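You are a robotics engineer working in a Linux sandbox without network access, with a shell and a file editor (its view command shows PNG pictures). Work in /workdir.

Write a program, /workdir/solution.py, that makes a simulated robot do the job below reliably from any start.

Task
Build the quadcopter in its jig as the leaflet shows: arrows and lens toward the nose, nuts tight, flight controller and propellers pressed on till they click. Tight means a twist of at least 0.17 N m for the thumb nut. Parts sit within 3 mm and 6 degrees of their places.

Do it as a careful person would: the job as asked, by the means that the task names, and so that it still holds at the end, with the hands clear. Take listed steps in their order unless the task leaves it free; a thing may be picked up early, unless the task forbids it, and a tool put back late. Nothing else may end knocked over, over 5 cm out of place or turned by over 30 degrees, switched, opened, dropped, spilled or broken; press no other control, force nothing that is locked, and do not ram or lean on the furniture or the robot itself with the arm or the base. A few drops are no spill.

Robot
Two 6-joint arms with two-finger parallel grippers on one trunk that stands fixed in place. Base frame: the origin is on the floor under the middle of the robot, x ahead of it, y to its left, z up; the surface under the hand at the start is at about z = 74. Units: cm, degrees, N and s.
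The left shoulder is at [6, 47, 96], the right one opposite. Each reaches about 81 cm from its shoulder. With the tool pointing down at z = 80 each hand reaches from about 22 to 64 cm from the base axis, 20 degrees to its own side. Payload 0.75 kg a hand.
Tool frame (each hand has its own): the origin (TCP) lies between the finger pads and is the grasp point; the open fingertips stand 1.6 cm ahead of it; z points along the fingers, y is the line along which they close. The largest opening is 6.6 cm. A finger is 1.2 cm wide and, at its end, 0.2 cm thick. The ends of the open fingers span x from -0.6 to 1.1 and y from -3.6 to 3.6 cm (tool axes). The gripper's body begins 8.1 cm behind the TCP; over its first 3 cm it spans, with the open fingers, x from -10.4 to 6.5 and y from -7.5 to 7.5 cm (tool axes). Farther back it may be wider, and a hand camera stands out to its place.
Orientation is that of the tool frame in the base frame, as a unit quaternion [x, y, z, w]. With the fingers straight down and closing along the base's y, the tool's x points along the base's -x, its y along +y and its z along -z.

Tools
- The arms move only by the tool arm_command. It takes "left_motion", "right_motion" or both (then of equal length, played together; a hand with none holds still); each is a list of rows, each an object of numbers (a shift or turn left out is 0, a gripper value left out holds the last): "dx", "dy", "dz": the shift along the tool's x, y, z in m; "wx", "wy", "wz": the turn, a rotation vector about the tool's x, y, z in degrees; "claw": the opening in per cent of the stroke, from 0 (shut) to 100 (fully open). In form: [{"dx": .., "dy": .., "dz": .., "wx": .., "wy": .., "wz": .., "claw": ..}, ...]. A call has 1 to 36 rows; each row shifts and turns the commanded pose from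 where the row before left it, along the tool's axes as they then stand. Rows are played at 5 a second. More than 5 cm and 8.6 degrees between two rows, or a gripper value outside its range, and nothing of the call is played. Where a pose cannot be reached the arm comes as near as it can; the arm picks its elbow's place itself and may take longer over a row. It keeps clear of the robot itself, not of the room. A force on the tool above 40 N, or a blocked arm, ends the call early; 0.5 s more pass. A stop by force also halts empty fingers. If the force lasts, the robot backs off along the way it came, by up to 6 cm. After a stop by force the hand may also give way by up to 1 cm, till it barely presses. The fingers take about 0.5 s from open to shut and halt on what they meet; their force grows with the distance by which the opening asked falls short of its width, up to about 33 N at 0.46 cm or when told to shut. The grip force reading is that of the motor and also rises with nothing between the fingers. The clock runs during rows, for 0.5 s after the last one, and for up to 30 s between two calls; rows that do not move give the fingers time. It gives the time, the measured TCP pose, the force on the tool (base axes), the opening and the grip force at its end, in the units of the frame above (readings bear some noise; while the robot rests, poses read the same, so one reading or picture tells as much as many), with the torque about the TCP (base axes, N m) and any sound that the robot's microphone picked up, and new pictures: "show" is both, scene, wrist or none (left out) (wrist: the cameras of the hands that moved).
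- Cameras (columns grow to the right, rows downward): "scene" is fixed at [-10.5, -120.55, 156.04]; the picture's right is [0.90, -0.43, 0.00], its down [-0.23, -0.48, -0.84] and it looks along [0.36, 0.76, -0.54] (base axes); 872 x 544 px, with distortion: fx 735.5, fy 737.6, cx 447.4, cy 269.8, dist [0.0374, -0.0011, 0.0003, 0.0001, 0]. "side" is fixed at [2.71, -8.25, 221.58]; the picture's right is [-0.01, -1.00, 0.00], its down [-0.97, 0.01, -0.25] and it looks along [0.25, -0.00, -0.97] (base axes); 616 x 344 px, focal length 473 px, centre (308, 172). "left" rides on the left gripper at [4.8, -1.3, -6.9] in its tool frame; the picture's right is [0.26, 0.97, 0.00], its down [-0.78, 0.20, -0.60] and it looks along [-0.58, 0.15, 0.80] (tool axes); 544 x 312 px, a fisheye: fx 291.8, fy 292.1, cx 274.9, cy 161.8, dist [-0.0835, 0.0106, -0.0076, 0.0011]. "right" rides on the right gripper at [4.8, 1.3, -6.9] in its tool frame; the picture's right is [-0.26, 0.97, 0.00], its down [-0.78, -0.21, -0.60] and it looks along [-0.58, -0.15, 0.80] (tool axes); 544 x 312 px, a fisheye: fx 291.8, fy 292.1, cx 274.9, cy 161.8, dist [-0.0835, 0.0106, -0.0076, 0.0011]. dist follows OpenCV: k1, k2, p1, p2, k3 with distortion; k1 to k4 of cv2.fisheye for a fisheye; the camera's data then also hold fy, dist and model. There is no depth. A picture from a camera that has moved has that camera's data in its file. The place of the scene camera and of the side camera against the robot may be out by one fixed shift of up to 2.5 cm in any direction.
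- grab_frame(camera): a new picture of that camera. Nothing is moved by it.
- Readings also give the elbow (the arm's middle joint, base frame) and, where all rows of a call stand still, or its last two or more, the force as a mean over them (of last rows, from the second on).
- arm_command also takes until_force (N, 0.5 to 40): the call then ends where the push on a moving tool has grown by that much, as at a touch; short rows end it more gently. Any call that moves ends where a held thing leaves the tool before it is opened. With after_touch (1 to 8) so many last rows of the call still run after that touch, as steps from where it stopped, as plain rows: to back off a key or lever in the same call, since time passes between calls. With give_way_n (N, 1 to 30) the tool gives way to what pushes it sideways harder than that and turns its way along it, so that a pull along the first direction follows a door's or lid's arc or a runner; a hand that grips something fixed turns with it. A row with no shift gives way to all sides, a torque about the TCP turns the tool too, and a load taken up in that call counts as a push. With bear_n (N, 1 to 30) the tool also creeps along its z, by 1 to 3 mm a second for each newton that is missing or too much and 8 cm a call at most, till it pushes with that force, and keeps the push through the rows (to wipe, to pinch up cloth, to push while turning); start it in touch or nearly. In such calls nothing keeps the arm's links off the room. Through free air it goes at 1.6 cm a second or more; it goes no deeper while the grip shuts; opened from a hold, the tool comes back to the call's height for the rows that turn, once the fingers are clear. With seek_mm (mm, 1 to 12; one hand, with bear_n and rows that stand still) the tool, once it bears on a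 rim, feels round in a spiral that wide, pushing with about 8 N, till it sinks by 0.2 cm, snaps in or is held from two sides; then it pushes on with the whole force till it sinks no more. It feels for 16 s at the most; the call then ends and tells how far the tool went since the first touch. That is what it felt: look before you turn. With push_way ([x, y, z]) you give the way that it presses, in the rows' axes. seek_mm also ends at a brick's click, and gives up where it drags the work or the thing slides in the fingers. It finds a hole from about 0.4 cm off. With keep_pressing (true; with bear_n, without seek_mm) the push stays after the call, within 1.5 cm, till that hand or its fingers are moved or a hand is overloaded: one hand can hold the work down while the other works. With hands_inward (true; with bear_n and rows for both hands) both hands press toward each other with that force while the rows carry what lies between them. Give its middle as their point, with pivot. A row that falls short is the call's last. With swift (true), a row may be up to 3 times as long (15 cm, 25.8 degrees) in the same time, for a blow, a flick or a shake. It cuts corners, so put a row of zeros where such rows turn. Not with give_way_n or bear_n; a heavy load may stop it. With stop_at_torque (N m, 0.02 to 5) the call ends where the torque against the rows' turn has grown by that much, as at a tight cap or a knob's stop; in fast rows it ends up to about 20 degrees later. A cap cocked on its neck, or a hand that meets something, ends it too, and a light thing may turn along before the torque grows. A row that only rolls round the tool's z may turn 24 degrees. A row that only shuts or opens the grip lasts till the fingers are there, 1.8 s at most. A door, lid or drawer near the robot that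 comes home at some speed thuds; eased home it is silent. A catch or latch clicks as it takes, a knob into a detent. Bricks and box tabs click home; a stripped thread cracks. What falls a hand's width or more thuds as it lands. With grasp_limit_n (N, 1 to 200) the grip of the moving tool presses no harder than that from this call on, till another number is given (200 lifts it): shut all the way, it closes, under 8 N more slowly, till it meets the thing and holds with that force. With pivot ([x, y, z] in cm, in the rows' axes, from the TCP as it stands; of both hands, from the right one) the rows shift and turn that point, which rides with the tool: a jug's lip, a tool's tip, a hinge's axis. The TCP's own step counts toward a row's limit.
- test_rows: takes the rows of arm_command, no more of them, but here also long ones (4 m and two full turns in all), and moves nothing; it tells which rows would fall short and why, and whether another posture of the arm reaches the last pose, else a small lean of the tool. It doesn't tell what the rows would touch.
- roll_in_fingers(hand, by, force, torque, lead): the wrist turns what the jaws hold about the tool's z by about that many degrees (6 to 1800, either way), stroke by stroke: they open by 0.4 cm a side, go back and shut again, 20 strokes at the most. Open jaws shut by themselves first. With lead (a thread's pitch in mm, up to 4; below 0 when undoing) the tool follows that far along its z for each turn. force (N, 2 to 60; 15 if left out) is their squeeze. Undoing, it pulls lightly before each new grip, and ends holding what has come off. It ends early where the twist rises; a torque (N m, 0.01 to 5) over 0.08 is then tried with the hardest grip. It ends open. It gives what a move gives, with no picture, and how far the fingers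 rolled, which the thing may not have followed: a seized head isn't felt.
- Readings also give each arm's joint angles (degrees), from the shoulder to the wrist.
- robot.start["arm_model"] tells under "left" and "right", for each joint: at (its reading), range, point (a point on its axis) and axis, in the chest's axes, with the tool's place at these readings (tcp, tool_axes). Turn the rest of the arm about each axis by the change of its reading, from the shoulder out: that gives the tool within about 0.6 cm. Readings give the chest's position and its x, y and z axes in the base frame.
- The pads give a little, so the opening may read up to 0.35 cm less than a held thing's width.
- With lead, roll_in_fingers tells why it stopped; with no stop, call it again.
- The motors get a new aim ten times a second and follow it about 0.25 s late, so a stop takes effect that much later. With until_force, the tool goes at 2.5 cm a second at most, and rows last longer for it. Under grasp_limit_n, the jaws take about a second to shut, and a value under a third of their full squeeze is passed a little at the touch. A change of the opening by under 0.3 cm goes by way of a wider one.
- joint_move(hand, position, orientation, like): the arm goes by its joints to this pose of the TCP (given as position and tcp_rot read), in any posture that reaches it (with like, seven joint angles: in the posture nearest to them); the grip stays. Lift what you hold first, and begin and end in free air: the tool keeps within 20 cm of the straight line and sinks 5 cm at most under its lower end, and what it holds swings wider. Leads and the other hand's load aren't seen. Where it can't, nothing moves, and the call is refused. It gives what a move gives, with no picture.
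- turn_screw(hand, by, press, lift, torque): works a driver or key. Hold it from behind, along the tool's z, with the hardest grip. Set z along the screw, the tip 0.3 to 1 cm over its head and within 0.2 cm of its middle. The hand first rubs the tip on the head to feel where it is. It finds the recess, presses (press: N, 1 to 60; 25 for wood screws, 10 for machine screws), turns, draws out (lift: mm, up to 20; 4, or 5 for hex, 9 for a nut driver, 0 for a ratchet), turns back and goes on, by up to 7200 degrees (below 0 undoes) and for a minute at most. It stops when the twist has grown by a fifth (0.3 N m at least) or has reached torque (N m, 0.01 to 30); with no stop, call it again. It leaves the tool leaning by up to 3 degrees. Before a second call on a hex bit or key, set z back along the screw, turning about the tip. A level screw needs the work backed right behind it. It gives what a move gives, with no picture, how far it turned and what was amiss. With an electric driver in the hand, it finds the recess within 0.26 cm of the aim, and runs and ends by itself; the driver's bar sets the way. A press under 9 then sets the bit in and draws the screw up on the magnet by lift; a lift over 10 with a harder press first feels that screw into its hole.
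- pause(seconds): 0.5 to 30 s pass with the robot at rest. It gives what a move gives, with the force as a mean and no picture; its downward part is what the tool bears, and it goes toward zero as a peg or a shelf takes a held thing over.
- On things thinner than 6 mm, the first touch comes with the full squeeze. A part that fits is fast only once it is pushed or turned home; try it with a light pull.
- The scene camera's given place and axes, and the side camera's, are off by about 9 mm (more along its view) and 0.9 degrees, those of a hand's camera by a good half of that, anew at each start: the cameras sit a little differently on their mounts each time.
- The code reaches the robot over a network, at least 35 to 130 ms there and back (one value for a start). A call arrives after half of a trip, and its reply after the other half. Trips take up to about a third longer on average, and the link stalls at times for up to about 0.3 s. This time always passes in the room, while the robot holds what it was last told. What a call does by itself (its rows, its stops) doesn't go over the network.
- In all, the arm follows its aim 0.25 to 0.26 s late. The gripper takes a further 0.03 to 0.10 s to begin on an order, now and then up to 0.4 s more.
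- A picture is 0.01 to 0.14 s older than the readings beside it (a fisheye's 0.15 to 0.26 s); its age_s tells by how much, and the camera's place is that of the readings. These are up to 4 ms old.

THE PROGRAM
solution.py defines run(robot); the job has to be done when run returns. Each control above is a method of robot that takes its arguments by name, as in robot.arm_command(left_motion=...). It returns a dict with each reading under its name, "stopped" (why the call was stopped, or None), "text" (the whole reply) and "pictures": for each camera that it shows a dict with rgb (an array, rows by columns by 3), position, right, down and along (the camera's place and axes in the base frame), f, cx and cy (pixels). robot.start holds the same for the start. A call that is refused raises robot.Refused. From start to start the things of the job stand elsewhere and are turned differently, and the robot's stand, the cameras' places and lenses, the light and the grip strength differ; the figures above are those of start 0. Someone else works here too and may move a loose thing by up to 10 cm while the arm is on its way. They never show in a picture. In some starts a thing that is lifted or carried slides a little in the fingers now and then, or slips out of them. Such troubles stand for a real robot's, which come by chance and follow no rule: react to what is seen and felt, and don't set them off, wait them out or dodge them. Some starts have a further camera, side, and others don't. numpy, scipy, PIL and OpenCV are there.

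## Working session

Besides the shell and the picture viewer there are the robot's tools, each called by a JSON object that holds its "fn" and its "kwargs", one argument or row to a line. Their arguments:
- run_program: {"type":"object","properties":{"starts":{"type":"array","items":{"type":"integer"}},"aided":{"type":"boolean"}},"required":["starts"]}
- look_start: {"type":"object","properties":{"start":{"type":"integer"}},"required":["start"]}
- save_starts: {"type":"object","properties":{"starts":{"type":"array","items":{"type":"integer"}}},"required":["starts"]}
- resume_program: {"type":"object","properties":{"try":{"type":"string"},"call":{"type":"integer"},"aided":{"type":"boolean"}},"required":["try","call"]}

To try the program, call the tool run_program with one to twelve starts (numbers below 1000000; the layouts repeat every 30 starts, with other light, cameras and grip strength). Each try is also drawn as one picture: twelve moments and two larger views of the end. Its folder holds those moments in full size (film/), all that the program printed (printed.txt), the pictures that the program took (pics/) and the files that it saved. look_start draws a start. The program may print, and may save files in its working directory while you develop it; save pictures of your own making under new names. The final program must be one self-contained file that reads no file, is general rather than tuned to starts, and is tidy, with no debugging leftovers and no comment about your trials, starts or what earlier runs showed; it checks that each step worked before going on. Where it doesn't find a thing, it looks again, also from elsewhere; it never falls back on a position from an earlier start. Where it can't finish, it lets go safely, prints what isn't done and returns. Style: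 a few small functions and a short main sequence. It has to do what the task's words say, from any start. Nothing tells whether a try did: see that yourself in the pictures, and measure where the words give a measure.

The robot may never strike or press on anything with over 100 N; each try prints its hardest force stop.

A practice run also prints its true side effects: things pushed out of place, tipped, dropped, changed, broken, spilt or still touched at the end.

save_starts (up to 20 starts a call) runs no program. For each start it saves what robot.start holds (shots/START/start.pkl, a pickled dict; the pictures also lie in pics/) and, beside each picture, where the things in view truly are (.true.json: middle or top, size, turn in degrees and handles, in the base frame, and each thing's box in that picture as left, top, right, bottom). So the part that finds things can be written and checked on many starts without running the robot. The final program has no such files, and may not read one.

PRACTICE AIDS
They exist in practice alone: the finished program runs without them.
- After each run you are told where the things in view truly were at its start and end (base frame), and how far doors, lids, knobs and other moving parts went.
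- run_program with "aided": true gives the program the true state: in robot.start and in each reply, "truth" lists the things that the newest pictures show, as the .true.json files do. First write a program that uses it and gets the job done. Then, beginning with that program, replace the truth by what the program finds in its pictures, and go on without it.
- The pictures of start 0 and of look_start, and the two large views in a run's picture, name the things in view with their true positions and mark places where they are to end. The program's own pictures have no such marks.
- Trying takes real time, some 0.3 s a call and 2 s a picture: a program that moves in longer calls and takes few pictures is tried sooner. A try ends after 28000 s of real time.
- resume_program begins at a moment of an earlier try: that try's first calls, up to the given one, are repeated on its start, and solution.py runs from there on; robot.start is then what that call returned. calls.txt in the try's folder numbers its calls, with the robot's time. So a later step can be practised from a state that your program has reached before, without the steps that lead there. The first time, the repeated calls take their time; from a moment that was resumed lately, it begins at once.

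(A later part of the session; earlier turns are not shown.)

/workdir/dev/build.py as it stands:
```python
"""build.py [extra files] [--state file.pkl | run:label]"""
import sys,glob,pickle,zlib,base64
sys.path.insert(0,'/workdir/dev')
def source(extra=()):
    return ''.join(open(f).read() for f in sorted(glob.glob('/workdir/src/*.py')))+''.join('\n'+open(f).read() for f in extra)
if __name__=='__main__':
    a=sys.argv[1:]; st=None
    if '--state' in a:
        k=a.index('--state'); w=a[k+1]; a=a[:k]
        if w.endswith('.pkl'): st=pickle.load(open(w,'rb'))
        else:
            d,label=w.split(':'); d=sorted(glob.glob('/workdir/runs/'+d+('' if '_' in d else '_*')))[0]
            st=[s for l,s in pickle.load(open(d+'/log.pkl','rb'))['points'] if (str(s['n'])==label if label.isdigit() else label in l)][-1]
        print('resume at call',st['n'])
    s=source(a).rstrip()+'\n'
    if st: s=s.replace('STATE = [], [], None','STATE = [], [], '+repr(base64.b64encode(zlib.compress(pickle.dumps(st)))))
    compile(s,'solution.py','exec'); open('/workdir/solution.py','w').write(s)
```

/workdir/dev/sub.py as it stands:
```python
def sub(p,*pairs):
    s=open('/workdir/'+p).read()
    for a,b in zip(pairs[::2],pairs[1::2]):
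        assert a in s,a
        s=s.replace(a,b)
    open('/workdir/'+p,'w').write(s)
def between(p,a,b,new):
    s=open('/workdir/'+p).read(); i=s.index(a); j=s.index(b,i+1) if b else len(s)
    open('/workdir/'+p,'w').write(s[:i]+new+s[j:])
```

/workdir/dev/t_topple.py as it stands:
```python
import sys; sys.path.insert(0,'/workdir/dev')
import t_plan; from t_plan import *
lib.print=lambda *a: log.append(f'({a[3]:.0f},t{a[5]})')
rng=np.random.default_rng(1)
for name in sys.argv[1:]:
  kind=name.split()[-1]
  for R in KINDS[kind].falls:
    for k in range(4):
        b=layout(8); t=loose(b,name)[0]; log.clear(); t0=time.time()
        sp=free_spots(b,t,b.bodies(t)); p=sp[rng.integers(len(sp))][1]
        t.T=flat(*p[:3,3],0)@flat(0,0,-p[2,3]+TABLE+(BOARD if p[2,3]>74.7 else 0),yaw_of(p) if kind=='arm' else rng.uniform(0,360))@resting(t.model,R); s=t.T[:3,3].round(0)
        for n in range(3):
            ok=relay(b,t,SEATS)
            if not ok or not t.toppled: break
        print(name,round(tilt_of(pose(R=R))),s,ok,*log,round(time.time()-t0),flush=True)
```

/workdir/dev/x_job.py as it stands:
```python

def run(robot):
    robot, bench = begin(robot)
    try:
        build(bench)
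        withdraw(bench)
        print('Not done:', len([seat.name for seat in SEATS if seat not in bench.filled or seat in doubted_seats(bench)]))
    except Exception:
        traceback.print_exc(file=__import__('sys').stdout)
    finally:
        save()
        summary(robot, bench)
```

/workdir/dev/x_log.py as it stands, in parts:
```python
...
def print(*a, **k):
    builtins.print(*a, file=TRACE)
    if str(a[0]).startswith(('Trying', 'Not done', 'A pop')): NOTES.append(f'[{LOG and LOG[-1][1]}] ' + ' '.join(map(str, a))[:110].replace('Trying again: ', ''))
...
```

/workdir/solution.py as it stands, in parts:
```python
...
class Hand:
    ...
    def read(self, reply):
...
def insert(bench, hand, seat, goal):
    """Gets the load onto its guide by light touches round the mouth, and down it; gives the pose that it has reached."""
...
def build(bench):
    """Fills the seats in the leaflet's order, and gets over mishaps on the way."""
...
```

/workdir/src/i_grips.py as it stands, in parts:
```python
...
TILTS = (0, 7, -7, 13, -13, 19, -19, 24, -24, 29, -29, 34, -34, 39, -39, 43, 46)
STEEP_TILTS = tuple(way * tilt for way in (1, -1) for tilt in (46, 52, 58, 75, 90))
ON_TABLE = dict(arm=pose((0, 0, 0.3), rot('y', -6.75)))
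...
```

```bash
cd /workdir; sed -i 's/for tilt in (46, 52, 58, 75, 90))/for tilt in (47, 52, 60, 75, 90, 105, 120))/' src/i_grips.py; (timeout 500 python3 dev/t_topple.py spacer 'silver arm' > /tmp/p1 2>&1 & timeout 500 python3 dev/t_topple.py nut camera > /tmp/p2 2>&1; wait); cat /tmp/p1 /tmp/p2
```

```text
spacer 90 [ 42. -24.  75.] True (10,t38) 2
spacer 90 [ 58. -28.  75.] False 8
spacer 90 [ 64. -24.  75.] True (26,t15) (10,t43) 17
spacer 90 [36.  0. 75.] True (22,t30) (9,t44) 41
silver arm 88 [66. 26. 75.] True (26,t14) (8,t53) 2
silver arm 88 [56. 28. 75.] True (9,t45) 0
silver arm 88 [64.  8. 75.] True (29,t30) (8,t53) 2
silver arm 88 [40. 34. 75.] True (9,t45) 1
silver arm 88 [64.  8. 75.] False 1
silver arm 88 [ 40. -20.  75.] True (11,t46) 1
silver arm 88 [ 56. -10.  75.] False 1
silver arm 88 [ 32. -28.  75.] True (11,t45) 1
nut 48 [ 42. -12.  74.] True (3,t36) 2
nut 48 [58. 28. 74.] True (4,t30) 2
nut 48 [64. 10. 74.] True (1,t48) 2
nut 48 [36.  4. 75.] True (2,t42) 2
nut 90 [66.  4. 75.] False 2
nut 90 [64. 34. 75.] True (11,t38) 2
nut 90 [ 58. -28.  75.] True (7,t51) 2
nut 90 [32. 38. 75.] True (20,t33) (7,t51) 14
camera 90 [62. 16. 75.] True (29,t30) (8,t51) 4
camera 90 [64.  8. 75.] True (10,t44) 1
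camera 90 [44. 22. 75.] True (22,t15) (8,t51) 11
camera 90 [54. 26. 75.] True (16,t43) 1
```

```bash
cd /workdir; cat > dev/lint.py <<'EOF'
"""undefined and unused names"""
import sys,symtable,builtins,ast,re
src=open(sys.argv[1] if len(sys.argv)>1 else '/workdir/solution.py').read(); top=symtable.symtable(src,'s','exec')
defined={s.get_name() for s in top.get_symbols() if s.is_assigned() or s.is_imported()}; used=set()
def walk(t):
    for s in t.get_symbols():
        if s.is_referenced() and (s.is_global() or t is top): used.add(s.get_name())
    for c in t.get_children(): walk(c)
walk(top)
print('undefined',sorted(n for n in used-defined if not hasattr(builtins,n))); print('unused',sorted(defined-used))
tree=ast.parse(src); st={n.attr for n in ast.walk(tree) if isinstance(n,ast.Attribute) and isinstance(n.ctx,ast.Store)}|{n.name for c in ast.walk(tree) if isinstance(c,ast.ClassDef) for n in c.body if isinstance(n,ast.FunctionDef)}
ld={n.attr for n in ast.walk(tree) if isinstance(n,ast.Attribute) and isinstance(n.ctx,ast.Load)}
print('attrs never read',sorted(a for a in st-ld if a[:2]!='__'))
own={n.attr for n in ast.walk(tree) if isinstance(n,ast.Attribute) and isinstance(n.value,ast.Name) and n.value.id in('self','bench','hand','thing','grip','seat','view','nut','fit')}
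print('attrs never set',sorted(own-st))
EOF
cat > /tmp/e4.py <<'EOF'
import sys; sys.path.insert(0,'/workdir/dev')
from sub import *
sub('dev/build.py',"    s=source(a).rstrip()+'\\n'\n","    s=source(a).rstrip()+'\\n'\n    if not a: s=''.join(l for l in s.splitlines(True) if not l.rstrip().endswith('#D'))\n")
EOF
python3 /tmp/e4.py; python3 dev/build.py; python3 dev/lint.py; wc solution.py; python3 dev/build.py dev/x_log.py dev/x_job.py; python3 dev/lint.py; rm -rf /tmp/src_029; cp -r src /tmp/src_029
```

```text
undefined []
unused ['run']
attrs never read ['edge', 'share']
attrs never set []
 1931 11782 93187 solution.py
undefined []
unused ['run']
attrs never read ['edge', 'plain', 'share']
attrs never set []
```

{"fn": "run_program", "kwargs": {
  "starts": [60,66,67,68,70,71,72,74,75,76,77,78]
}}

```text
start 60: the program ran to its end; ended at 1933 s after 1577 calls; force stops 0; side effects: none; picture: runs/029_start60/film.png
truly, at the start (base frame, cm): orange motor arm middle [38.1, 34.8, 75.8], turned 149.0 degrees; silver motor arm middle [30.1, 16.3, 76.3], turned 80.0 degrees; orange motor arm middle [36.8, 18.7, 76.3], turned 94.0 degrees; silver motor arm middle [48.6, 27.8, 75.8], turned -101.0 degrees; power board middle [28.4, -36.1, 74.8], turned 180.0 degrees; nose camera middle [64.3, -47.7, 75.4], turned -128.0 degrees; red spacer middle [29.1, -14.6, 75.3], turned 91.0 degrees; red spacer middle [46.9, -24.5, 75.3], turned 97.0 degrees; red spacer middle [61.3, -4.8, 75.3], turned -32.0 degrees; red spacer middle [31.6, -46.4, 75.3], turned 108.0 degrees; top plate middle [47.4, -60.9, 74.7], turned 50.0 degrees; orange propeller middle [65.9, 20.4, 74.9], turned 138.0 degrees; white propeller middle [41.0, -26.8, 74.9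], turned -26.0 degrees; orange propeller middle [54.6, -46.6, 74.9], turned 142.0 degrees; white propeller middle [41.7, 4.8, 74.9], turned 90.0 degrees; flight controller middle [33.2, -23.6, 74.6], turned 28.0 degrees
truly, at the end (base frame, cm): orange motor arm middle [51.4, -13.4, 77.1], turned -46.0 degrees; silver motor arm middle [51.5, -2.7, 77.1], turned 44.0 degrees; orange motor arm middle [40.6, -2.7, 77.1], turned 136.0 degrees; silver motor arm middle [40.7, -13.4, 77.1], turned -134.0 degrees; power board middle [47.0, -8.0, 77.4], turned -90.0 degrees; nose camera middle [40.3, -8.0, 77.5], turned -90.0 degrees; red spacer middle [48.7, -10.7, 78.1], turned -147.0 degrees; red spacer middle [43.5, -5.5, 78.1], turned -145.0 degrees; red spacer middle [43.5, -10.6, 78.1], turned -38.0 degrees; top plate middle [46.1, -8.0, 80.1], turned 0.0 degrees; orange propeller middle [36.9, 0.8, 79.5], turned 137.0 degrees; white propeller middle [37.2, -17.0, 79.5], turned -135.0 degrees; orange propeller middle [54.9, -17.0, 79.5], turned 134.0 degrees; white propeller middle [55.1, 0.8, 79.5], turned -135.0 degrees; flight controller middle [46.1, -8.0, 78.4], turned -90.0 degrees; thumb nut middle [43.4, -10.6, 80.5], turned 64.0 degrees
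[1577] Not done: 0 | filled 20 cpu 136 rss 355

start 66: the program ran to its end; ended at 2320 s after 1935 calls; force stops 0; side effects: none; picture: runs/029_start66/film.png
truly, at the start (base frame, cm): orange motor arm middle [33.9, 37.6, 75.8], turned -37.0 degrees; silver motor arm middle [49.3, 45.3, 75.8], turned -160.0 degrees; orange motor arm middle [35.5, 25.1, 76.3], turned 149.0 degrees; silver motor arm middle [54.0, 30.0, 75.8], turned -66.0 degrees; power board middle [28.1, -18.0, 74.8], turned 107.0 degrees; nose camera middle [28.8, -7.7, 75.4], turned -138.0 degrees; red spacer middle [65.2, 13.7, 75.3], turned 90.0 degrees; red spacer middle [50.1, -43.6, 75.3], turned -126.0 degrees; red spacer middle [54.8, -17.6, 75.3], turned -157.0 degrees; red spacer middle [35.5, -14.4, 75.3], turned 173.0 degrees; top plate middle [42.8, -15.2, 74.7], turned -36.0 degrees; orange propeller middle [48.7, 15.4, 74.9], turned -99.0 degrees; white propeller middle [46.9, -29.1, 74.9], turned -166.0 degrees; orange propeller middle [56.1, -30.6, 74.9], turned 167.0 degrees; white propeller middle [62.2, 35.9, 74.9], turned -6.0 degrees; flight controller middle [63.5, -28.8, 74.6], turned -28.0 degrees
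truly, at the end (base frame, cm): orange motor arm middle [51.4, -3.4, 77.1], turned -45.0 degrees; silver motor arm middle [40.6, -3.4, 77.1], turned -135.0 degrees; orange motor arm middle [40.6, 7.4, 77.1], turned 135.0 degrees; silver motor arm middle [51.3, 7.4, 77.1], turned 46.0 degrees; power board middle [46.9, 2.0, 77.4], turned -90.0 degrees; nose camera middle [40.3, 2.1, 77.5], turned -91.0 degrees; red spacer middle [48.6, 4.6, 78.1], turned 151.0 degrees; red spacer middle [43.4, -0.6, 78.1], turned -86.0 degrees; red spacer middle [43.4, 4.6, 78.1], turned -10.0 degrees; red spacer middle [48.5, -0.7, 78.1], turned 82.0 degrees; top plate middle [46.0, 2.0, 80.1], turned 89.0 degrees; orange propeller middle [37.0, 10.9, 79.5], turned 136.0 degrees; white propeller middle [37.1, -7.0, 79.5], turned 45.0 degrees; orange propeller middle [55.0, -7.0, 79.5], turned 135.0 degrees; white propeller middle [54.9, 11.1, 79.5], turned -134.0 degrees; flight controller middle [46.0, 2.0, 78.4], turned -91.0 degrees
[252] a pose is out of reach; [276] a pose is out of reach; [1487] a nut does not come tight; [1935] Not done: 0 | filled 20 cpu 151 rss 348

start 67: the program ran to its end; ended at 2149 s after 1765 calls; force stops 0; side effects: none; picture: runs/029_start67/film.png
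truly, at the start (base frame, cm): orange motor arm middle [31.9, 42.0, 75.8], turned 29.0 degrees; silver motor arm middle [34.4, 21.1, 75.8], turned -10.0 degrees; orange motor arm middle [50.5, 28.3, 76.3], turned 87.0 degrees; silver motor arm middle [61.0, 37.4, 75.8], turned -35.0 degrees; power board middle [34.1, -15.7, 74.8], turned -134.0 degrees; nose camera middle [30.1, -24.5, 75.4], turned -117.0 degrees; red spacer middle [44.2, -8.3, 75.3], turned -77.0 degrees; red spacer middle [55.3, -27.5, 75.3], turned -80.0 degrees; red spacer middle [43.7, -24.5, 75.3], turned 30.0 degrees; red spacer middle [55.6, -15.6, 75.3], turned 11.0 degrees; top plate middle [28.4, -31.5, 74.7], turned -96.0 degrees; orange propeller middle [49.4, 48.3, 74.9], turned 113.0 degrees; white propeller middle [44.2, -33.9, 74.9], turned -74.0 degrees; orange propeller middle [61.7, -28.2, 74.9], turned 179.0 degrees; white propeller middle [59.9, 8.0, 74.9], turned -14.0 degrees; flight controller middle [36.3, -25.1, 74.6], turned -105.0 degrees
truly, at the end (base frame, cm): orange motor arm middle [51.4, 1.6, 77.1], turned -45.0 degrees; silver motor arm middle [40.6, 1.6, 77.1], turned -135.0 degrees; orange motor arm middle [40.6, 12.3, 77.1], turned 136.0 degrees; silver motor arm middle [51.4, 12.4, 77.1], turned 46.0 degrees; power board middle [46.9, 6.9, 77.4], turned -90.0 degrees; nose camera middle [40.4, 7.0, 77.5], turned -90.0 degrees; red spacer middle [43.4, 4.3, 78.1], turned -29.0 degrees; red spacer middle [43.4, 9.5, 78.1], turned 23.0 degrees; red spacer middle [48.6, 4.3, 78.1], turned -80.0 degrees; red spacer middle [48.6, 9.5, 78.1], turned -6.0 degrees; top plate middle [46.0, 7.0, 80.1], turned 180.0 degrees; orange propeller middle [36.9, 15.8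, 79.5], turned 137.0 degrees; white propeller middle [54.9, 16.1, 79.5], turned -135.0 degrees; orange propeller middle [55.0, -2.0, 79.5], turned 135.0 degrees; white propeller middle [37.0, -1.9, 79.5], turned -136.0 degrees; flight controller middle [46.0, 6.9, 78.4], turned -91.0 degrees
[248] a silver arm slipped out; [297] the silver arm needs another grip; [372] a power board slipped out; [607] the flight controller does not go on; [665] a pose is out of reach; [1765] Not done: 0 | filled 20 cpu 149 rss 348

start 68: the program ran to its end; ended at 1943 s after 1504 calls; force stops 0; side effects: none; picture: runs/029_start68/film.png
truly, at the start (base frame, cm): orange motor arm middle [43.0, 47.1, 75.8], turned -63.0 degrees; silver motor arm middle [32.9, 46.2, 75.8], turned -111.0 degrees; orange motor arm middle [56.6, 47.9, 75.8], turned -71.0 degrees; silver motor arm middle [26.8, 28.1, 75.8], turned -88.0 degrees; power board middle [35.5, -10.4, 74.8], turned 54.0 degrees; nose camera middle [40.2, -29.4, 75.4], turned 49.0 degrees; red spacer middle [32.2, -23.1, 75.3], turned 32.0 degrees; red spacer middle [32.7, -19.1, 75.3], turned -36.0 degrees; red spacer middle [64.8, -17.2, 75.3], turned -54.0 degrees; red spacer middle [64.1, -7.4, 75.3], turned -166.0 degrees; top plate middle [37.2, -41.3, 74.7], turned 178.0 degrees; orange propeller middle [50.4, 22.1, 74.9], turned 66.0 degrees; white propeller middle [53.7, -22.2, 74.9], turned 16.0 degrees; orange propeller middle [71.6, -25.7, 74.9], turned 12.0 degrees; white propeller middle [54.7, 34.6, 74.9], turned 83.0 degrees; flight controller middle [26.8, 13.4, 74.6], turned -106.0 degrees
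truly, at the end (base frame, cm): orange motor arm middle [51.4, 1.6, 77.1], turned -45.0 degrees; silver motor arm middle [51.4, 12.5, 77.1], turned 45.0 degrees; orange motor arm middle [40.5, 12.3, 77.1], turned 137.0 degrees; silver motor arm middle [40.6, 1.7, 77.1], turned -135.0 degrees; power board middle [46.9, 7.1, 77.4], turned -90.0 degrees; nose camera middle [40.4, 7.1, 77.5], turned -90.0 degrees; red spacer middle [43.4, 4.5, 78.1], turned -135.0 degrees; red spacer middle [48.6, 4.5, 78.1], turned -116.0 degrees; red spacer middle [43.4, 9.7, 78.1], turned -26.0 degrees; red spacer middle [48.6, 9.7, 78.1], turned -106.0 degrees; top plate middle [46.0, 7.1, 80.1], turned 90.0 degrees; orange propeller middle [36.8, 15.8, 79.5], turned -43.0 degrees; white propeller middle [37.1, -1.9, 79.5], turned -135.0 degrees; orange propeller middle [55.0, -1.9, 79.5], turned 135.0 degrees; white propeller middle [55.0, 16.1, 79.5], turned 46.0 degrees; flight controller middle [46.0, 7.1, 78.4], turned -90.0 degrees
[1504] Not done: 0 | filled 20 cpu 129 rss 264

start 70: the program ran to its end; ended at 128 s after 114 calls; force stops 0; side effects: none; picture: runs/029_start70/film.png
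truly, at the start (base frame, cm): orange motor arm middle [33.0, 14.6, 76.3], turned 47.0 degrees; silver motor arm middle [42.6, 0.9, 75.8], turned 170.0 degrees; orange motor arm middle [58.0, 0.1, 75.8], turned -44.0 degrees; silver motor arm middle [35.3, 30.8, 75.8], turned -27.0 degrees; power board middle [34.0, -32.7, 74.8], turned 134.0 degrees; nose camera middle [69.3, -38.8, 75.4], turned -45.0 degrees; red spacer middle [68.2, -32.6, 75.3], turned 128.0 degrees; red spacer middle [28.1, -13.5, 75.3], turned 119.0 degrees; red spacer middle [72.9, -33.1, 75.3], turned -20.0 degrees; red spacer middle [37.7, -45.8, 75.3], turned -112.0 degrees; top plate middle [30.2, -46.3, 74.7], turned 115.0 degrees; orange propeller middle [57.4, 18.1, 74.9], turned 28.0 degrees; white propeller middle [44.1, -40.2, 74.9], turned -170.0 degrees; orange propeller middle [62.9, -49.2, 74.9], turned -97.0 degrees; white propeller middle [47.1, 23.7, 74.9], turned 0.0 degrees; flight controller middle [36.9, -56.4, 74.6], turned -143.0 degrees
truly, at the end (base frame, cm): orange motor arm middle [33.0, 14.6, 76.3], turned 47.0 degrees; silver motor arm middle [42.6, 0.9, 75.8], turned 170.0 degrees; orange motor arm middle [58.0, 0.1, 75.8], turned -44.0 degrees; silver motor arm middle [35.3, 30.8, 75.8], turned -27.0 degrees; power board middle [34.0, -32.7, 74.8], turned 134.0 degrees; nose camera middle [69.3, -38.8, 75.4], turned -45.0 degrees; red spacer middle [68.2, -32.6, 75.3], turned 128.0 degrees; red spacer middle [28.1, -13.5, 75.3], turned 119.0 degrees; red spacer middle [72.9, -33.1, 75.3], turned -20.0 degrees; red spacer middle [37.7, -45.8, 75.3], turned -112.0 degrees; top plate middle [30.2, -46.3, 74.7], turned 115.0 degrees; orange propeller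 middle [57.4, 18.1, 74.9], turned 28.0 degrees; white propeller middle [44.1, -40.2, 74.9], turned -170.0 degrees; orange propeller middle [62.9, -49.2, 74.9], turned -97.0 degrees; white propeller middle [47.1, 23.7, 74.9], turned 0.0 degrees; flight controller middle [36.9, -56.4, 74.6], turned -143.0 degrees
[11] the jig was not found; [20] the jig was not found; [29] the jig was not found; [38] the jig was not found; [47] the jig was not found; [56] the jig was not found; [65] the jig was not found; [74] the jig was not found; [83] the jig was not found; [92] the jig was not found; [101] the jig was not found; [110] the jig was not found; [114] Not done: 20 | filled 0 cpu 10 rss 201

start 71: the program ran to its end; ended at 2234 s after 1734 calls; force stops 0; side effects: none; picture: runs/029_start71/film.png
truly, at the start (base frame, cm): orange motor arm middle [51.6, 18.9, 75.8], turned -82.0 degrees; silver motor arm middle [30.4, 23.3, 76.3], turned 57.0 degrees; orange motor arm middle [46.5, 42.2, 75.8], turned -138.0 degrees; silver motor arm middle [31.7, 36.1, 75.8], turned -11.0 degrees; power board middle [34.7, -22.6, 74.8], turned 127.0 degrees; nose camera middle [31.1, -2.3, 75.4], turned 3.0 degrees; red spacer middle [27.2, -8.5, 75.3], turned 165.0 degrees; red spacer middle [58.1, -30.1, 75.3], turned 92.0 degrees; red spacer middle [65.2, -18.6, 75.3], turned -11.0 degrees; red spacer middle [38.7, -31.6, 75.3], turned -67.0 degrees; top plate middle [33.0, -45.9, 74.7], turned -134.0 degrees; orange propeller middle [58.4, 29.8, 74.9], turned -179.0 degrees; white propeller middle [53.4, -23.6, 74.9], turned 0.0 degrees; orange propeller middle [46.8, -28.7, 74.9], turned -159.0 degrees; white propeller middle [35.5, 11.3,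 74.9], turned 85.0 degrees; flight controller middle [60.4, -40.2, 74.6], turned 159.0 degrees
truly, at the end (base frame, cm): orange motor arm middle [40.6, 2.3, 77.1], turned 136.0 degrees; silver motor arm middle [51.4, 2.4, 77.1], turned 45.0 degrees; orange motor arm middle [51.4, -8.4, 77.1], turned -45.0 degrees; silver motor arm middle [40.6, -8.4, 77.1], turned -135.0 degrees; power board middle [46.9, -3.1, 77.4], turned -90.0 degrees; nose camera middle [40.3, -2.9, 77.5], turned -91.0 degrees; red spacer middle [43.4, -0.5, 78.1], turned 176.0 degrees; red spacer middle [43.4, -5.7, 78.1], turned 106.0 degrees; red spacer middle [48.6, -0.5, 78.1], turned 9.0 degrees; red spacer middle [48.6, -5.7, 78.1], turned 97.0 degrees; top plate middle [46.0, -3.1, 80.1], turned -1.0 degrees; orange propeller middle [36.9, 5.8, 79.5], turned 137.0 degrees; white propeller middle [37.0, -11.9, 79.5], turned -136.0 degrees; orange propeller middle [54.9, -12.0, 79.5], turned 135.0 degrees; white propeller middle [55.0, 5.9, 79.5], turned -135.0 degrees; flight controller middle [46.0, -3.1, 78.4], turned -90.0 degrees
[1734] Not done: 0 | filled 20 cpu 145 rss 352

start 72: the program ran to its end; ended at 2658 s after 2171 calls; force stops 0; side effects: none; picture: runs/029_start72/film.png
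truly, at the start (base frame, cm): orange motor arm middle [36.8, 12.4, 76.2], turned 139.0 degrees; silver motor arm middle [31.8, 39.5, 75.8], turned 73.0 degrees; orange motor arm middle [42.1, 37.8, 75.8], turned 85.0 degrees; silver motor arm middle [49.2, 32.0, 76.0], turned 101.0 degrees; power board middle [33.6, -23.6, 74.8], turned -68.0 degrees; nose camera middle [57.9, -34.0, 75.4], turned -166.0 degrees; red spacer middle [68.4, -27.3, 75.3], turned 147.0 degrees; red spacer middle [59.5, -42.6, 75.3], turned 106.0 degrees; red spacer middle [29.0, -9.6, 75.3], turned -31.0 degrees; red spacer middle [55.4, -21.7, 75.3], turned 54.0 degrees; top plate middle [30.7, -34.9, 74.7], turned 32.0 degrees; orange propeller middle [52.9, 17.0, 75.0], turned -46.0 degrees; white propeller middle [59.4, -8.8, 74.9], turned -176.0 degrees; orange propeller middle [50.1, -45.2, 74.9], turned -126.0 degrees; white propeller middle [57.4, 38.4, 74.9], turned 172.0 degrees; flight controller middle [43.1, -14.0, 74.6], turned -85.0 degrees
truly, at the end (base frame, cm): orange motor arm middle [51.4, -3.4, 77.1], turned -46.0 degrees; silver motor arm middle [51.4, 7.4, 77.1], turned 45.0 degrees; orange motor arm middle [40.6, 7.3, 77.1], turned 136.0 degrees; silver motor arm middle [40.6, -3.4, 77.1], turned -135.0 degrees; power board middle [46.9, 2.0, 77.4], turned -90.0 degrees; nose camera middle [40.4, 2.0, 77.5], turned -90.0 degrees; red spacer middle [48.7, 4.6, 78.1], turned -158.0 degrees; red spacer middle [43.4, -0.6, 78.1], turned 124.0 degrees; red spacer middle [43.4, 4.6, 78.1], turned -8.0 degrees; red spacer middle [48.6, -0.6, 78.1], turned -158.0 degrees; top plate middle [46.1, 2.0, 80.1], turned 180.0 degrees; orange propeller middle [36.9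, 10.8, 79.5], turned -36.0 degrees; white propeller middle [37.0, -7.0, 79.5], turned 45.0 degrees; orange propeller middle [54.9, -7.0, 79.5], turned 134.0 degrees; white propeller middle [55.0, 11.0, 79.5], turned 45.0 degrees; flight controller middle [46.0, 2.0, 78.4], turned -91.0 degrees
[434] a power board is not between the fingers; [1466] stopped (left hand): the held thing left the tool; the commanded pose is now the measured one; [1505] stopped (left hand): the held thing left the tool; the commanded pose is now the measured one; [1662] a nut does not come tight; [2171] Not done: 0 | filled 20 cpu 171 rss 349

start 74: the program ran to its end; ended at 1948 s after 1478 calls; force stops 0; side effects: none; picture: runs/029_start74/film.png
truly, at the start (base frame, cm): orange motor arm middle [32.2, 28.7, 75.8], turned -75.0 degrees; silver motor arm middle [43.8, 31.7, 75.8], turned -86.0 degrees; orange motor arm middle [36.6, 3.5, 76.1], turned 52.0 degrees; silver motor arm middle [51.0, 5.7, 76.2], turned 155.0 degrees; power board middle [29.1, -11.8, 74.8], turned -93.0 degrees; nose camera middle [60.4, -41.7, 75.4], turned 93.0 degrees; red spacer middle [34.5, -37.4, 75.3], turned 106.0 degrees; red spacer middle [44.1, -34.3, 75.3], turned 36.0 degrees; red spacer middle [68.8, -28.0, 75.3], turned -88.0 degrees; red spacer middle [49.1, -51.6, 75.3], turned 118.0 degrees; top plate middle [36.6, -26.0, 74.7], turned 68.0 degrees; orange propeller middle [53.0, 27.9, 74.9], turned 127.0 degrees; white propeller middle [36.8, -55.2, 74.9], turned 77.0 degrees; orange propeller middle [60.0, -23.2, 74.9], turned -19.0 degrees; white propeller middle [70.2, 26.8, 74.9], turned 108.0 degrees; flight controller middle [40.9, -41.5, 74.6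], turned -45.0 degrees
truly, at the end (base frame, cm): orange motor arm middle [40.6, -2.6, 77.1], turned 135.0 degrees; silver motor arm middle [51.5, -2.7, 77.1], turned 44.0 degrees; orange motor arm middle [51.3, -13.5, 77.1], turned -46.0 degrees; silver motor arm middle [40.6, -13.4, 77.1], turned -136.0 degrees; power board middle [46.9, -8.0, 77.4], turned -91.0 degrees; nose camera middle [40.3, -8.0, 77.5], turned -91.0 degrees; red spacer middle [43.4, -10.6, 78.1], turned 106.0 degrees; red spacer middle [43.4, -5.4, 78.1], turned 140.0 degrees; red spacer middle [48.6, -5.4, 78.1], turned -92.0 degrees; red spacer middle [48.6, -10.7, 78.1], turned -144.0 degrees; top plate middle [46.0, -8.0, 80.1], turned 0.0 degrees; orange propeller middle [37.0, 1.0, 79.5], turned 136.0 degrees; white propeller middle [37.0, -16.9, 79.5], turned -136.0 degrees; orange propeller middle [54.8, -17.1, 79.5], turned -46.0 degrees; white propeller middle [55.1, 0.8, 79.5], turned 44.0 degrees; flight controller middle [46.0, -8.0, 78.4], turned -91.0 degrees
[619] something is in the way of the fingers; [854] a nut is not where it was; [1478] Not done: 0 | filled 20 cpu 128 rss 347

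start 75: the program ran to its end; ended at 1879 s after 1514 calls; force stops 0; side effects: none; picture: runs/029_start75/film.png
truly, at the start (base frame, cm): orange motor arm middle [33.7, 25.7, 76.2], turned 117.0 degrees; silver motor arm middle [40.4, 41.7, 76.3], turned 93.0 degrees; orange motor arm middle [46.1, 56.2, 75.8], turned -34.0 degrees; silver motor arm middle [50.5, 43.0, 75.8], turned 149.0 degrees; power board middle [33.9, -6.5, 74.8], turned -101.0 degrees; nose camera middle [29.0, 9.0, 75.4], turned 53.0 degrees; red spacer middle [49.9, -32.1, 75.3], turned -74.0 degrees; red spacer middle [56.2, -11.5, 75.3], turned -90.0 degrees; red spacer middle [43.7, -3.9, 75.3], turned -37.0 degrees; red spacer middle [32.4, -19.2, 75.3], turned 47.0 degrees; top plate middle [64.9, -26.7, 74.7], turned -132.0 degrees; orange propeller middle [50.8, 29.9, 75.0], turned 47.0 degrees; white propeller middle [33.6, -27.6, 74.9], turned -60.0 degrees; orange propeller middle [44.9, -20.0, 74.9], turned -88.0 degrees; white propeller middle [66.3, 46.7, 74.9], turned 57.0 degrees; flight controller middle [55.8, -2.0, 74.6], turned -51.0 degrees
truly, at the end (base frame, cm): orange motor arm middle [40.5, 22.3, 77.1], turned 137.0 degrees; silver motor arm middle [40.6, 11.6, 77.1], turned -135.0 degrees; orange motor arm middle [51.5, 11.7, 77.1], turned -44.0 degrees; silver motor arm middle [51.4, 22.4, 77.1], turned 46.0 degrees; power board middle [47.0, 17.0, 77.4], turned -90.0 degrees; nose camera middle [40.3, 17.0, 77.5], turned -90.0 degrees; red spacer middle [43.5, 19.6, 78.1], turned -22.0 degrees; red spacer middle [43.5, 14.4, 78.1], turned -30.0 degrees; red spacer middle [48.6, 19.6, 78.1], turned 36.0 degrees; red spacer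 middle [48.6, 14.4, 78.1], turned 35.0 degrees; top plate middle [46.0, 17.0, 80.1], turned 180.0 degrees; orange propeller middle [36.9, 25.7, 79.5], turned -43.0 degrees; white propeller middle [37.0, 8.0, 79.5], turned 165.0 degrees; orange propeller middle [55.1, 8.2, 79.5], turned -44.0 degrees; white propeller middle [54.9, 26.1, 79.5], turned -134.0 degrees; flight controller middle [46.1, 17.0, 78.4], turned -89.0 degrees
[1514] Not done: 0 | filled 20 cpu 131 rss 350

start 76: the program ran to its end; ended at 2528 s after 2130 calls; force stops 0; side effects: none; picture: runs/029_start76/film.png
truly, at the start (base frame, cm): orange motor arm middle [28.2, 42.1, 75.8], turned -82.0 degrees; silver motor arm middle [36.5, 28.5, 76.3], turned 90.0 degrees; orange motor arm middle [50.1, 45.9, 75.8], turned -150.0 degrees; silver motor arm middle [38.9, 17.2, 75.8], turned -19.0 degrees; power board middle [28.8, -13.4, 74.8], turned 154.0 degrees; nose camera middle [64.0, -39.5, 75.4], turned 154.0 degrees; red spacer middle [65.6, -28.5, 75.3], turned 82.0 degrees; red spacer middle [62.0, -9.0, 75.3], turned 105.0 degrees; red spacer middle [40.1, -25.7, 75.3], turned -111.0 degrees; red spacer middle [54.0, -41.2, 75.3], turned 9.0 degrees; top plate middle [31.2, -38.0, 74.7], turned 96.0 degrees; orange propeller middle [50.5, 30.7, 74.9], turned 49.0 degrees; white propeller middle [52.7, -20.8, 74.9], turned -10.0 degrees; orange propeller middle [62.5, -18.7, 74.9], turned -13.0 degrees; white propeller middle [65.4, 31.4, 74.9], turned -1.0 degrees; flight controller middle [37.1, -15.4, 74.6], turned -88.0 degrees
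truly, at the end (base frame, cm): orange motor arm middle [51.3, -3.4, 77.1], turned -46.0 degrees; silver motor arm middle [40.5, -3.3, 77.1], turned -136.0 degrees; orange motor arm middle [40.6, 7.4, 77.1], turned 135.0 degrees; silver motor arm middle [51.3, 7.5, 77.1], turned 45.0 degrees; power board middle [46.8, 2.1, 77.4], turned -90.0 degrees; nose camera middle [40.2, 2.1, 77.5], turned -90.0 degrees; red spacer middle [43.3, 4.6, 78.1], turned -157.0 degrees; red spacer middle [48.5, 4.6, 78.1], turned 118.0 degrees; red spacer middle [48.6, -0.6, 78.1], turned 158.0 degrees; red spacer middle [43.3, -0.6, 78.1], turned 24.0 degrees; top plate middle [46.0, 2.0, 80.1], turned -90.0 degrees; orange propeller middle [37.0, 11.0, 79.5], turned -44.0 degrees; white propeller middle [36.9, -6.9, 79.5], turned -136.0 degrees; orange propeller middle [54.8, -7.0, 79.5], turned -46.0 degrees; white propeller middle [54.9, 11.1, 79.5], turned -135.0 degrees; flight controller middle [45.9, 2.1, 78.4], turned -90.0 degrees
[583] the silver arm does not go on; [2130] Not done: 0 | filled 20 cpu 146 rss 349

start 77: the program ran to its end; ended at 3048 s after 2450 calls; force stops 0; side effects: none; picture: runs/029_start77/film.png
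truly, at the start (base frame, cm): orange motor arm middle [29.3, 17.2, 75.8], turned 107.0 degrees; silver motor arm middle [33.0, 41.8, 75.8], turned 18.0 degrees; orange motor arm middle [54.2, 16.3, 76.2], turned 22.0 degrees; silver motor arm middle [48.0, 23.6, 75.8], turned 1.0 degrees; power board middle [34.0, -11.4, 74.8], turned -78.0 degrees; nose camera middle [51.4, -7.1, 75.4], turned -121.0 degrees; red spacer middle [42.8, -13.0, 75.3], turned -172.0 degrees; red spacer middle [30.3, 2.4, 75.3], turned -91.0 degrees; red spacer middle [60.5, -13.7, 75.3], turned 36.0 degrees; red spacer middle [43.8, -6.9, 75.3], turned 107.0 degrees; top plate middle [33.4, -21.6, 74.7], turned -84.0 degrees; orange propeller middle [56.9, 35.0, 74.9], turned -15.0 degrees; white propeller middle [54.8, -23.4, 74.9], turned 116.0 degrees; orange propeller middle [59.6, -2.4, 74.9], turned 161.0 degrees; white propeller middle [68.9, 36.6, 74.9], turned -96.0 degrees; flight controller middle [62.1, 8.5, 74.6], turned 173.0 degrees
truly, at the end (base frame, cm): orange motor arm middle [51.5, 1.6, 77.1], turned -44.0 degrees; silver motor arm middle [40.6, 1.6, 77.1], turned -135.0 degrees; orange motor arm middle [40.6, 12.3, 77.1], turned 136.0 degrees; silver motor arm middle [51.3, 12.5, 77.1], turned 47.0 degrees; power board middle [47.0, 7.0, 77.4], turned -90.0 degrees; nose camera middle [40.4, 7.0, 77.5], turned -90.0 degrees; red spacer middle [48.7, 4.3, 78.1], turned -79.0 degrees; red spacer middle [48.7, 9.6, 78.1], turned -77.0 degrees; red spacer middle [43.5, 9.6, 78.1], turned 64.0 degrees; red spacer middle [43.4, 4.3, 78.1], turned 145.0 degrees; top plate middle [46.0, 6.9, 80.1], turned 180.0 degrees; orange propeller middle [56.9, 35.0, 74.9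], turned -15.0 degrees; white propeller middle [54.8, -23.4, 74.9], turned 116.0 degrees; orange propeller middle [59.6, -2.4, 74.9], turned 161.0 degrees; white propeller middle [68.9, 36.6, 74.9], turned -96.0 degrees; flight controller middle [46.1, 7.0, 78.4], turned -90.0 degrees
[627] the power board does not go on; [1129] a nut has come off its post; [1225] a nut has come off its post; [1420] a nut does not come tight; [1496] a nut has come off its post; [1661] a nut has come off its post; [1856] a nut does not come tight; [1917] a nut has come off its post; [1972] a nut has come off its post; [2140] a nut has come off its post; [2192] a nut has come off its post; [2248] a nut has come off its post; [2443] a nut does not come tight; [2450] Not done: 7 | filled 13 cpu 256 rss 346

start 78: the program ran to its end; ended at 2368 s after 1873 calls; force stops 0; side effects: none; picture: runs/029_start78/film.png
truly, at the start (base frame, cm): orange motor arm middle [35.5, 32.4, 75.8], turned -33.0 degrees; silver motor arm middle [30.9, 18.3, 76.3], turned 105.0 degrees; orange motor arm middle [58.7, 33.6, 75.8], turned -171.0 degrees; silver motor arm middle [51.4, 22.8, 76.3], turned 49.0 degrees; power board middle [32.0, -28.6, 74.8], turned -65.0 degrees; nose camera middle [38.3, -42.6, 75.4], turned -46.0 degrees; red spacer middle [57.6, -21.9, 75.3], turned 134.0 degrees; red spacer middle [31.0, -51.3, 75.3], turned -102.0 degrees; red spacer middle [41.1, -35.4, 75.3], turned 150.0 degrees; red spacer middle [30.4, -19.9, 75.3], turned 25.0 degrees; top plate middle [29.2, -38.9, 74.7], turned 83.0 degrees; orange propeller middle [65.5, 20.8, 74.9], turned 97.0 degrees; white propeller middle [46.2, -25.9, 74.9], turned 165.0 degrees;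 orange propeller middle [56.2, -36.5, 74.9], turned -7.0 degrees; white propeller middle [45.0, 10.5, 75.0], turned 74.0 degrees; flight controller middle [30.8, 7.4, 74.6], turned -3.0 degrees
truly, at the end (base frame, cm): orange motor arm middle [51.4, -8.4, 77.1], turned -45.0 degrees; silver motor arm middle [51.4, 2.4, 77.1], turned 45.0 degrees; orange motor arm middle [40.6, 2.4, 77.1], turned 136.0 degrees; silver motor arm middle [40.5, -8.3, 77.1], turned -136.0 degrees; power board middle [46.9, -3.0, 77.4], turned -90.0 degrees; nose camera middle [40.2, -3.0, 77.5], turned -91.0 degrees; red spacer middle [43.4, -5.6, 78.1], turned 148.0 degrees; red spacer middle [48.6, -0.5, 78.1], turned 82.0 degrees; red spacer middle [48.6, -5.7, 78.1], turned -26.0 degrees; red spacer middle [43.4, -0.4, 78.1], turned -67.0 degrees; top plate middle [46.0, -3.0, 80.1], turned -1.0 degrees; orange propeller middle [36.9, 5.9, 79.5], turned 136.0 degrees; white propeller middle [36.9, -11.9, 79.5], turned 44.0 degrees; orange propeller middle [54.9, -12.0, 79.5], turned -45.0 degrees; white propeller middle [55.0, 6.0, 79.5], turned -135.0 degrees; flight controller middle [46.0, -3.0, 78.4], turned -89.0 degrees
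[204] the silver arm needs another grip; [237] the silver arm needs another grip; [314] a silver arm slipped out; [433] a power board slipped out; [434] stopped (right hand): the held thing left the tool; the commanded pose is now the measured one; [1873] Not done: 0 | filled 20 cpu 152 rss 350
```

```bash
cd /workdir; head -20 runs/029_start70/trace.txt; grep "mount.*prop" runs/029_start7[25]/trace.txt | cut -c1-150; cat dev/show.py; python3 dev/show.py 029_start70 0 20 3 0.8
```

```text
Trying again: the jig was not found
[11] t=14 MISHAP the jig was not found
Trying again: the jig was not found
[20] t=24 MISHAP the jig was not found
Trying again: the jig was not found
[29] t=34 MISHAP the jig was not found
Trying again: the jig was not found
[38] t=43 MISHAP the jig was not found
Trying again: the jig was not found
[47] t=53 MISHAP the jig was not found
Trying again: the jig was not found
[56] t=63 MISHAP the jig was not found
Trying again: the jig was not found
[65] t=73 MISHAP the jig was not found
Trying again: the jig was not found
[74] t=83 MISHAP the jig was not found
Trying again: the jig was not found
[83] t=93 MISHAP the jig was not found
Trying again: the jig was not found
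[92] t=102 MISHAP the jig was not found
runs/029_start72/trace.txt:  mount white propeller [27.6  0.2] 0.0 right 0 [ -9.   -9.    4.6   0.    0.  -45. ]
runs/029_start72/trace.txt:  mount orange propeller [28.2 13.9] 0.0 left 0 [-9.   9.   4.6  0.   0.  45. ]
runs/029_start72/trace.txt:  mount white propeller [57.2 38.1] 1.3 left 7 [  9.    9.    4.6   0.    0.  -45. ]
runs/029_start72/trace.txt:  mount orange propeller [ 49.5 -45.5] 2.2 right 13 [ 9.  -9.   4.6  0.   0.  45. ]
runs/029_start75/trace.txt:  mount orange propeller [32.2  1.9] 0.0 left 0 [-9.   9.   4.6  0.   0.  45. ]
runs/029_start75/trace.txt:  mount white propeller [65.9 46.9] 1.2 left 7 [  9.    9.    4.6   0.    0.  -45. ]
runs/029_start75/trace.txt:  mount orange propeller [ 44.7 -19.9] 8.4 right 46 [ 9.  -9.   4.6  0.   0.  45. ]
runs/029_start75/trace.txt:  mount white propeller [ 33.3 -27.5] 11.4 right 13 [  -9.    -9.     4.6   -0.    -0.  -105. ]
"""show.py run first_call last_call [cols] [scale] [-p plain] [-c crop]"""
import sys; sys.path.insert(0,'/workdir/dev')
from runlib import *
a=[x for x in sys.argv[1:] if x[0]!='-']; r=Run(a[0]); lo,hi=int(a[1]),int(a[2]); cols=int(a[3]) if len(a)>3 else 3; sc=float(a[4]) if len(a)>4 else 1.15
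ims=[];lab=[]
for i,e in enumerate(r.meta):
    if not lo<=e[1]<=hi: continue
    im=cv2.resize(np.clip(cv2.imread(r.files[i])*np.float32(e[3]['gain']*np.ones(3))[::-1],0,255).astype(np.uint8),None,fx=sc,fy=sc,interpolation=cv2.INTER_CUBIC); l=f'{e[1]}{e[2][0]}'
    fits=[f[3] for f in r.log if f[0]=='fit' and f[1]==e[1]][-3:]
    for f in fits if '-p' not in sys.argv else []:
        l+=f" {f['score']:.2f}"
        for p,g in zip(f['pixels'],f['good']): cv2.circle(im,tuple(np.rint(((p+.5)*sc-.5)*16).astype(int).tolist()),11,(0,255,0) if g else (255,0,255),-1,cv2.LINE_AA,4)
    im=im[::-1,::-1]
    if '-c' in sys.argv: im=im[int(20*sc):int(290*sc),int(135*sc):int(405*sc)]
    ims.append(im.copy()); lab.append(l)
mont(ims,cols,labels=lab)
```

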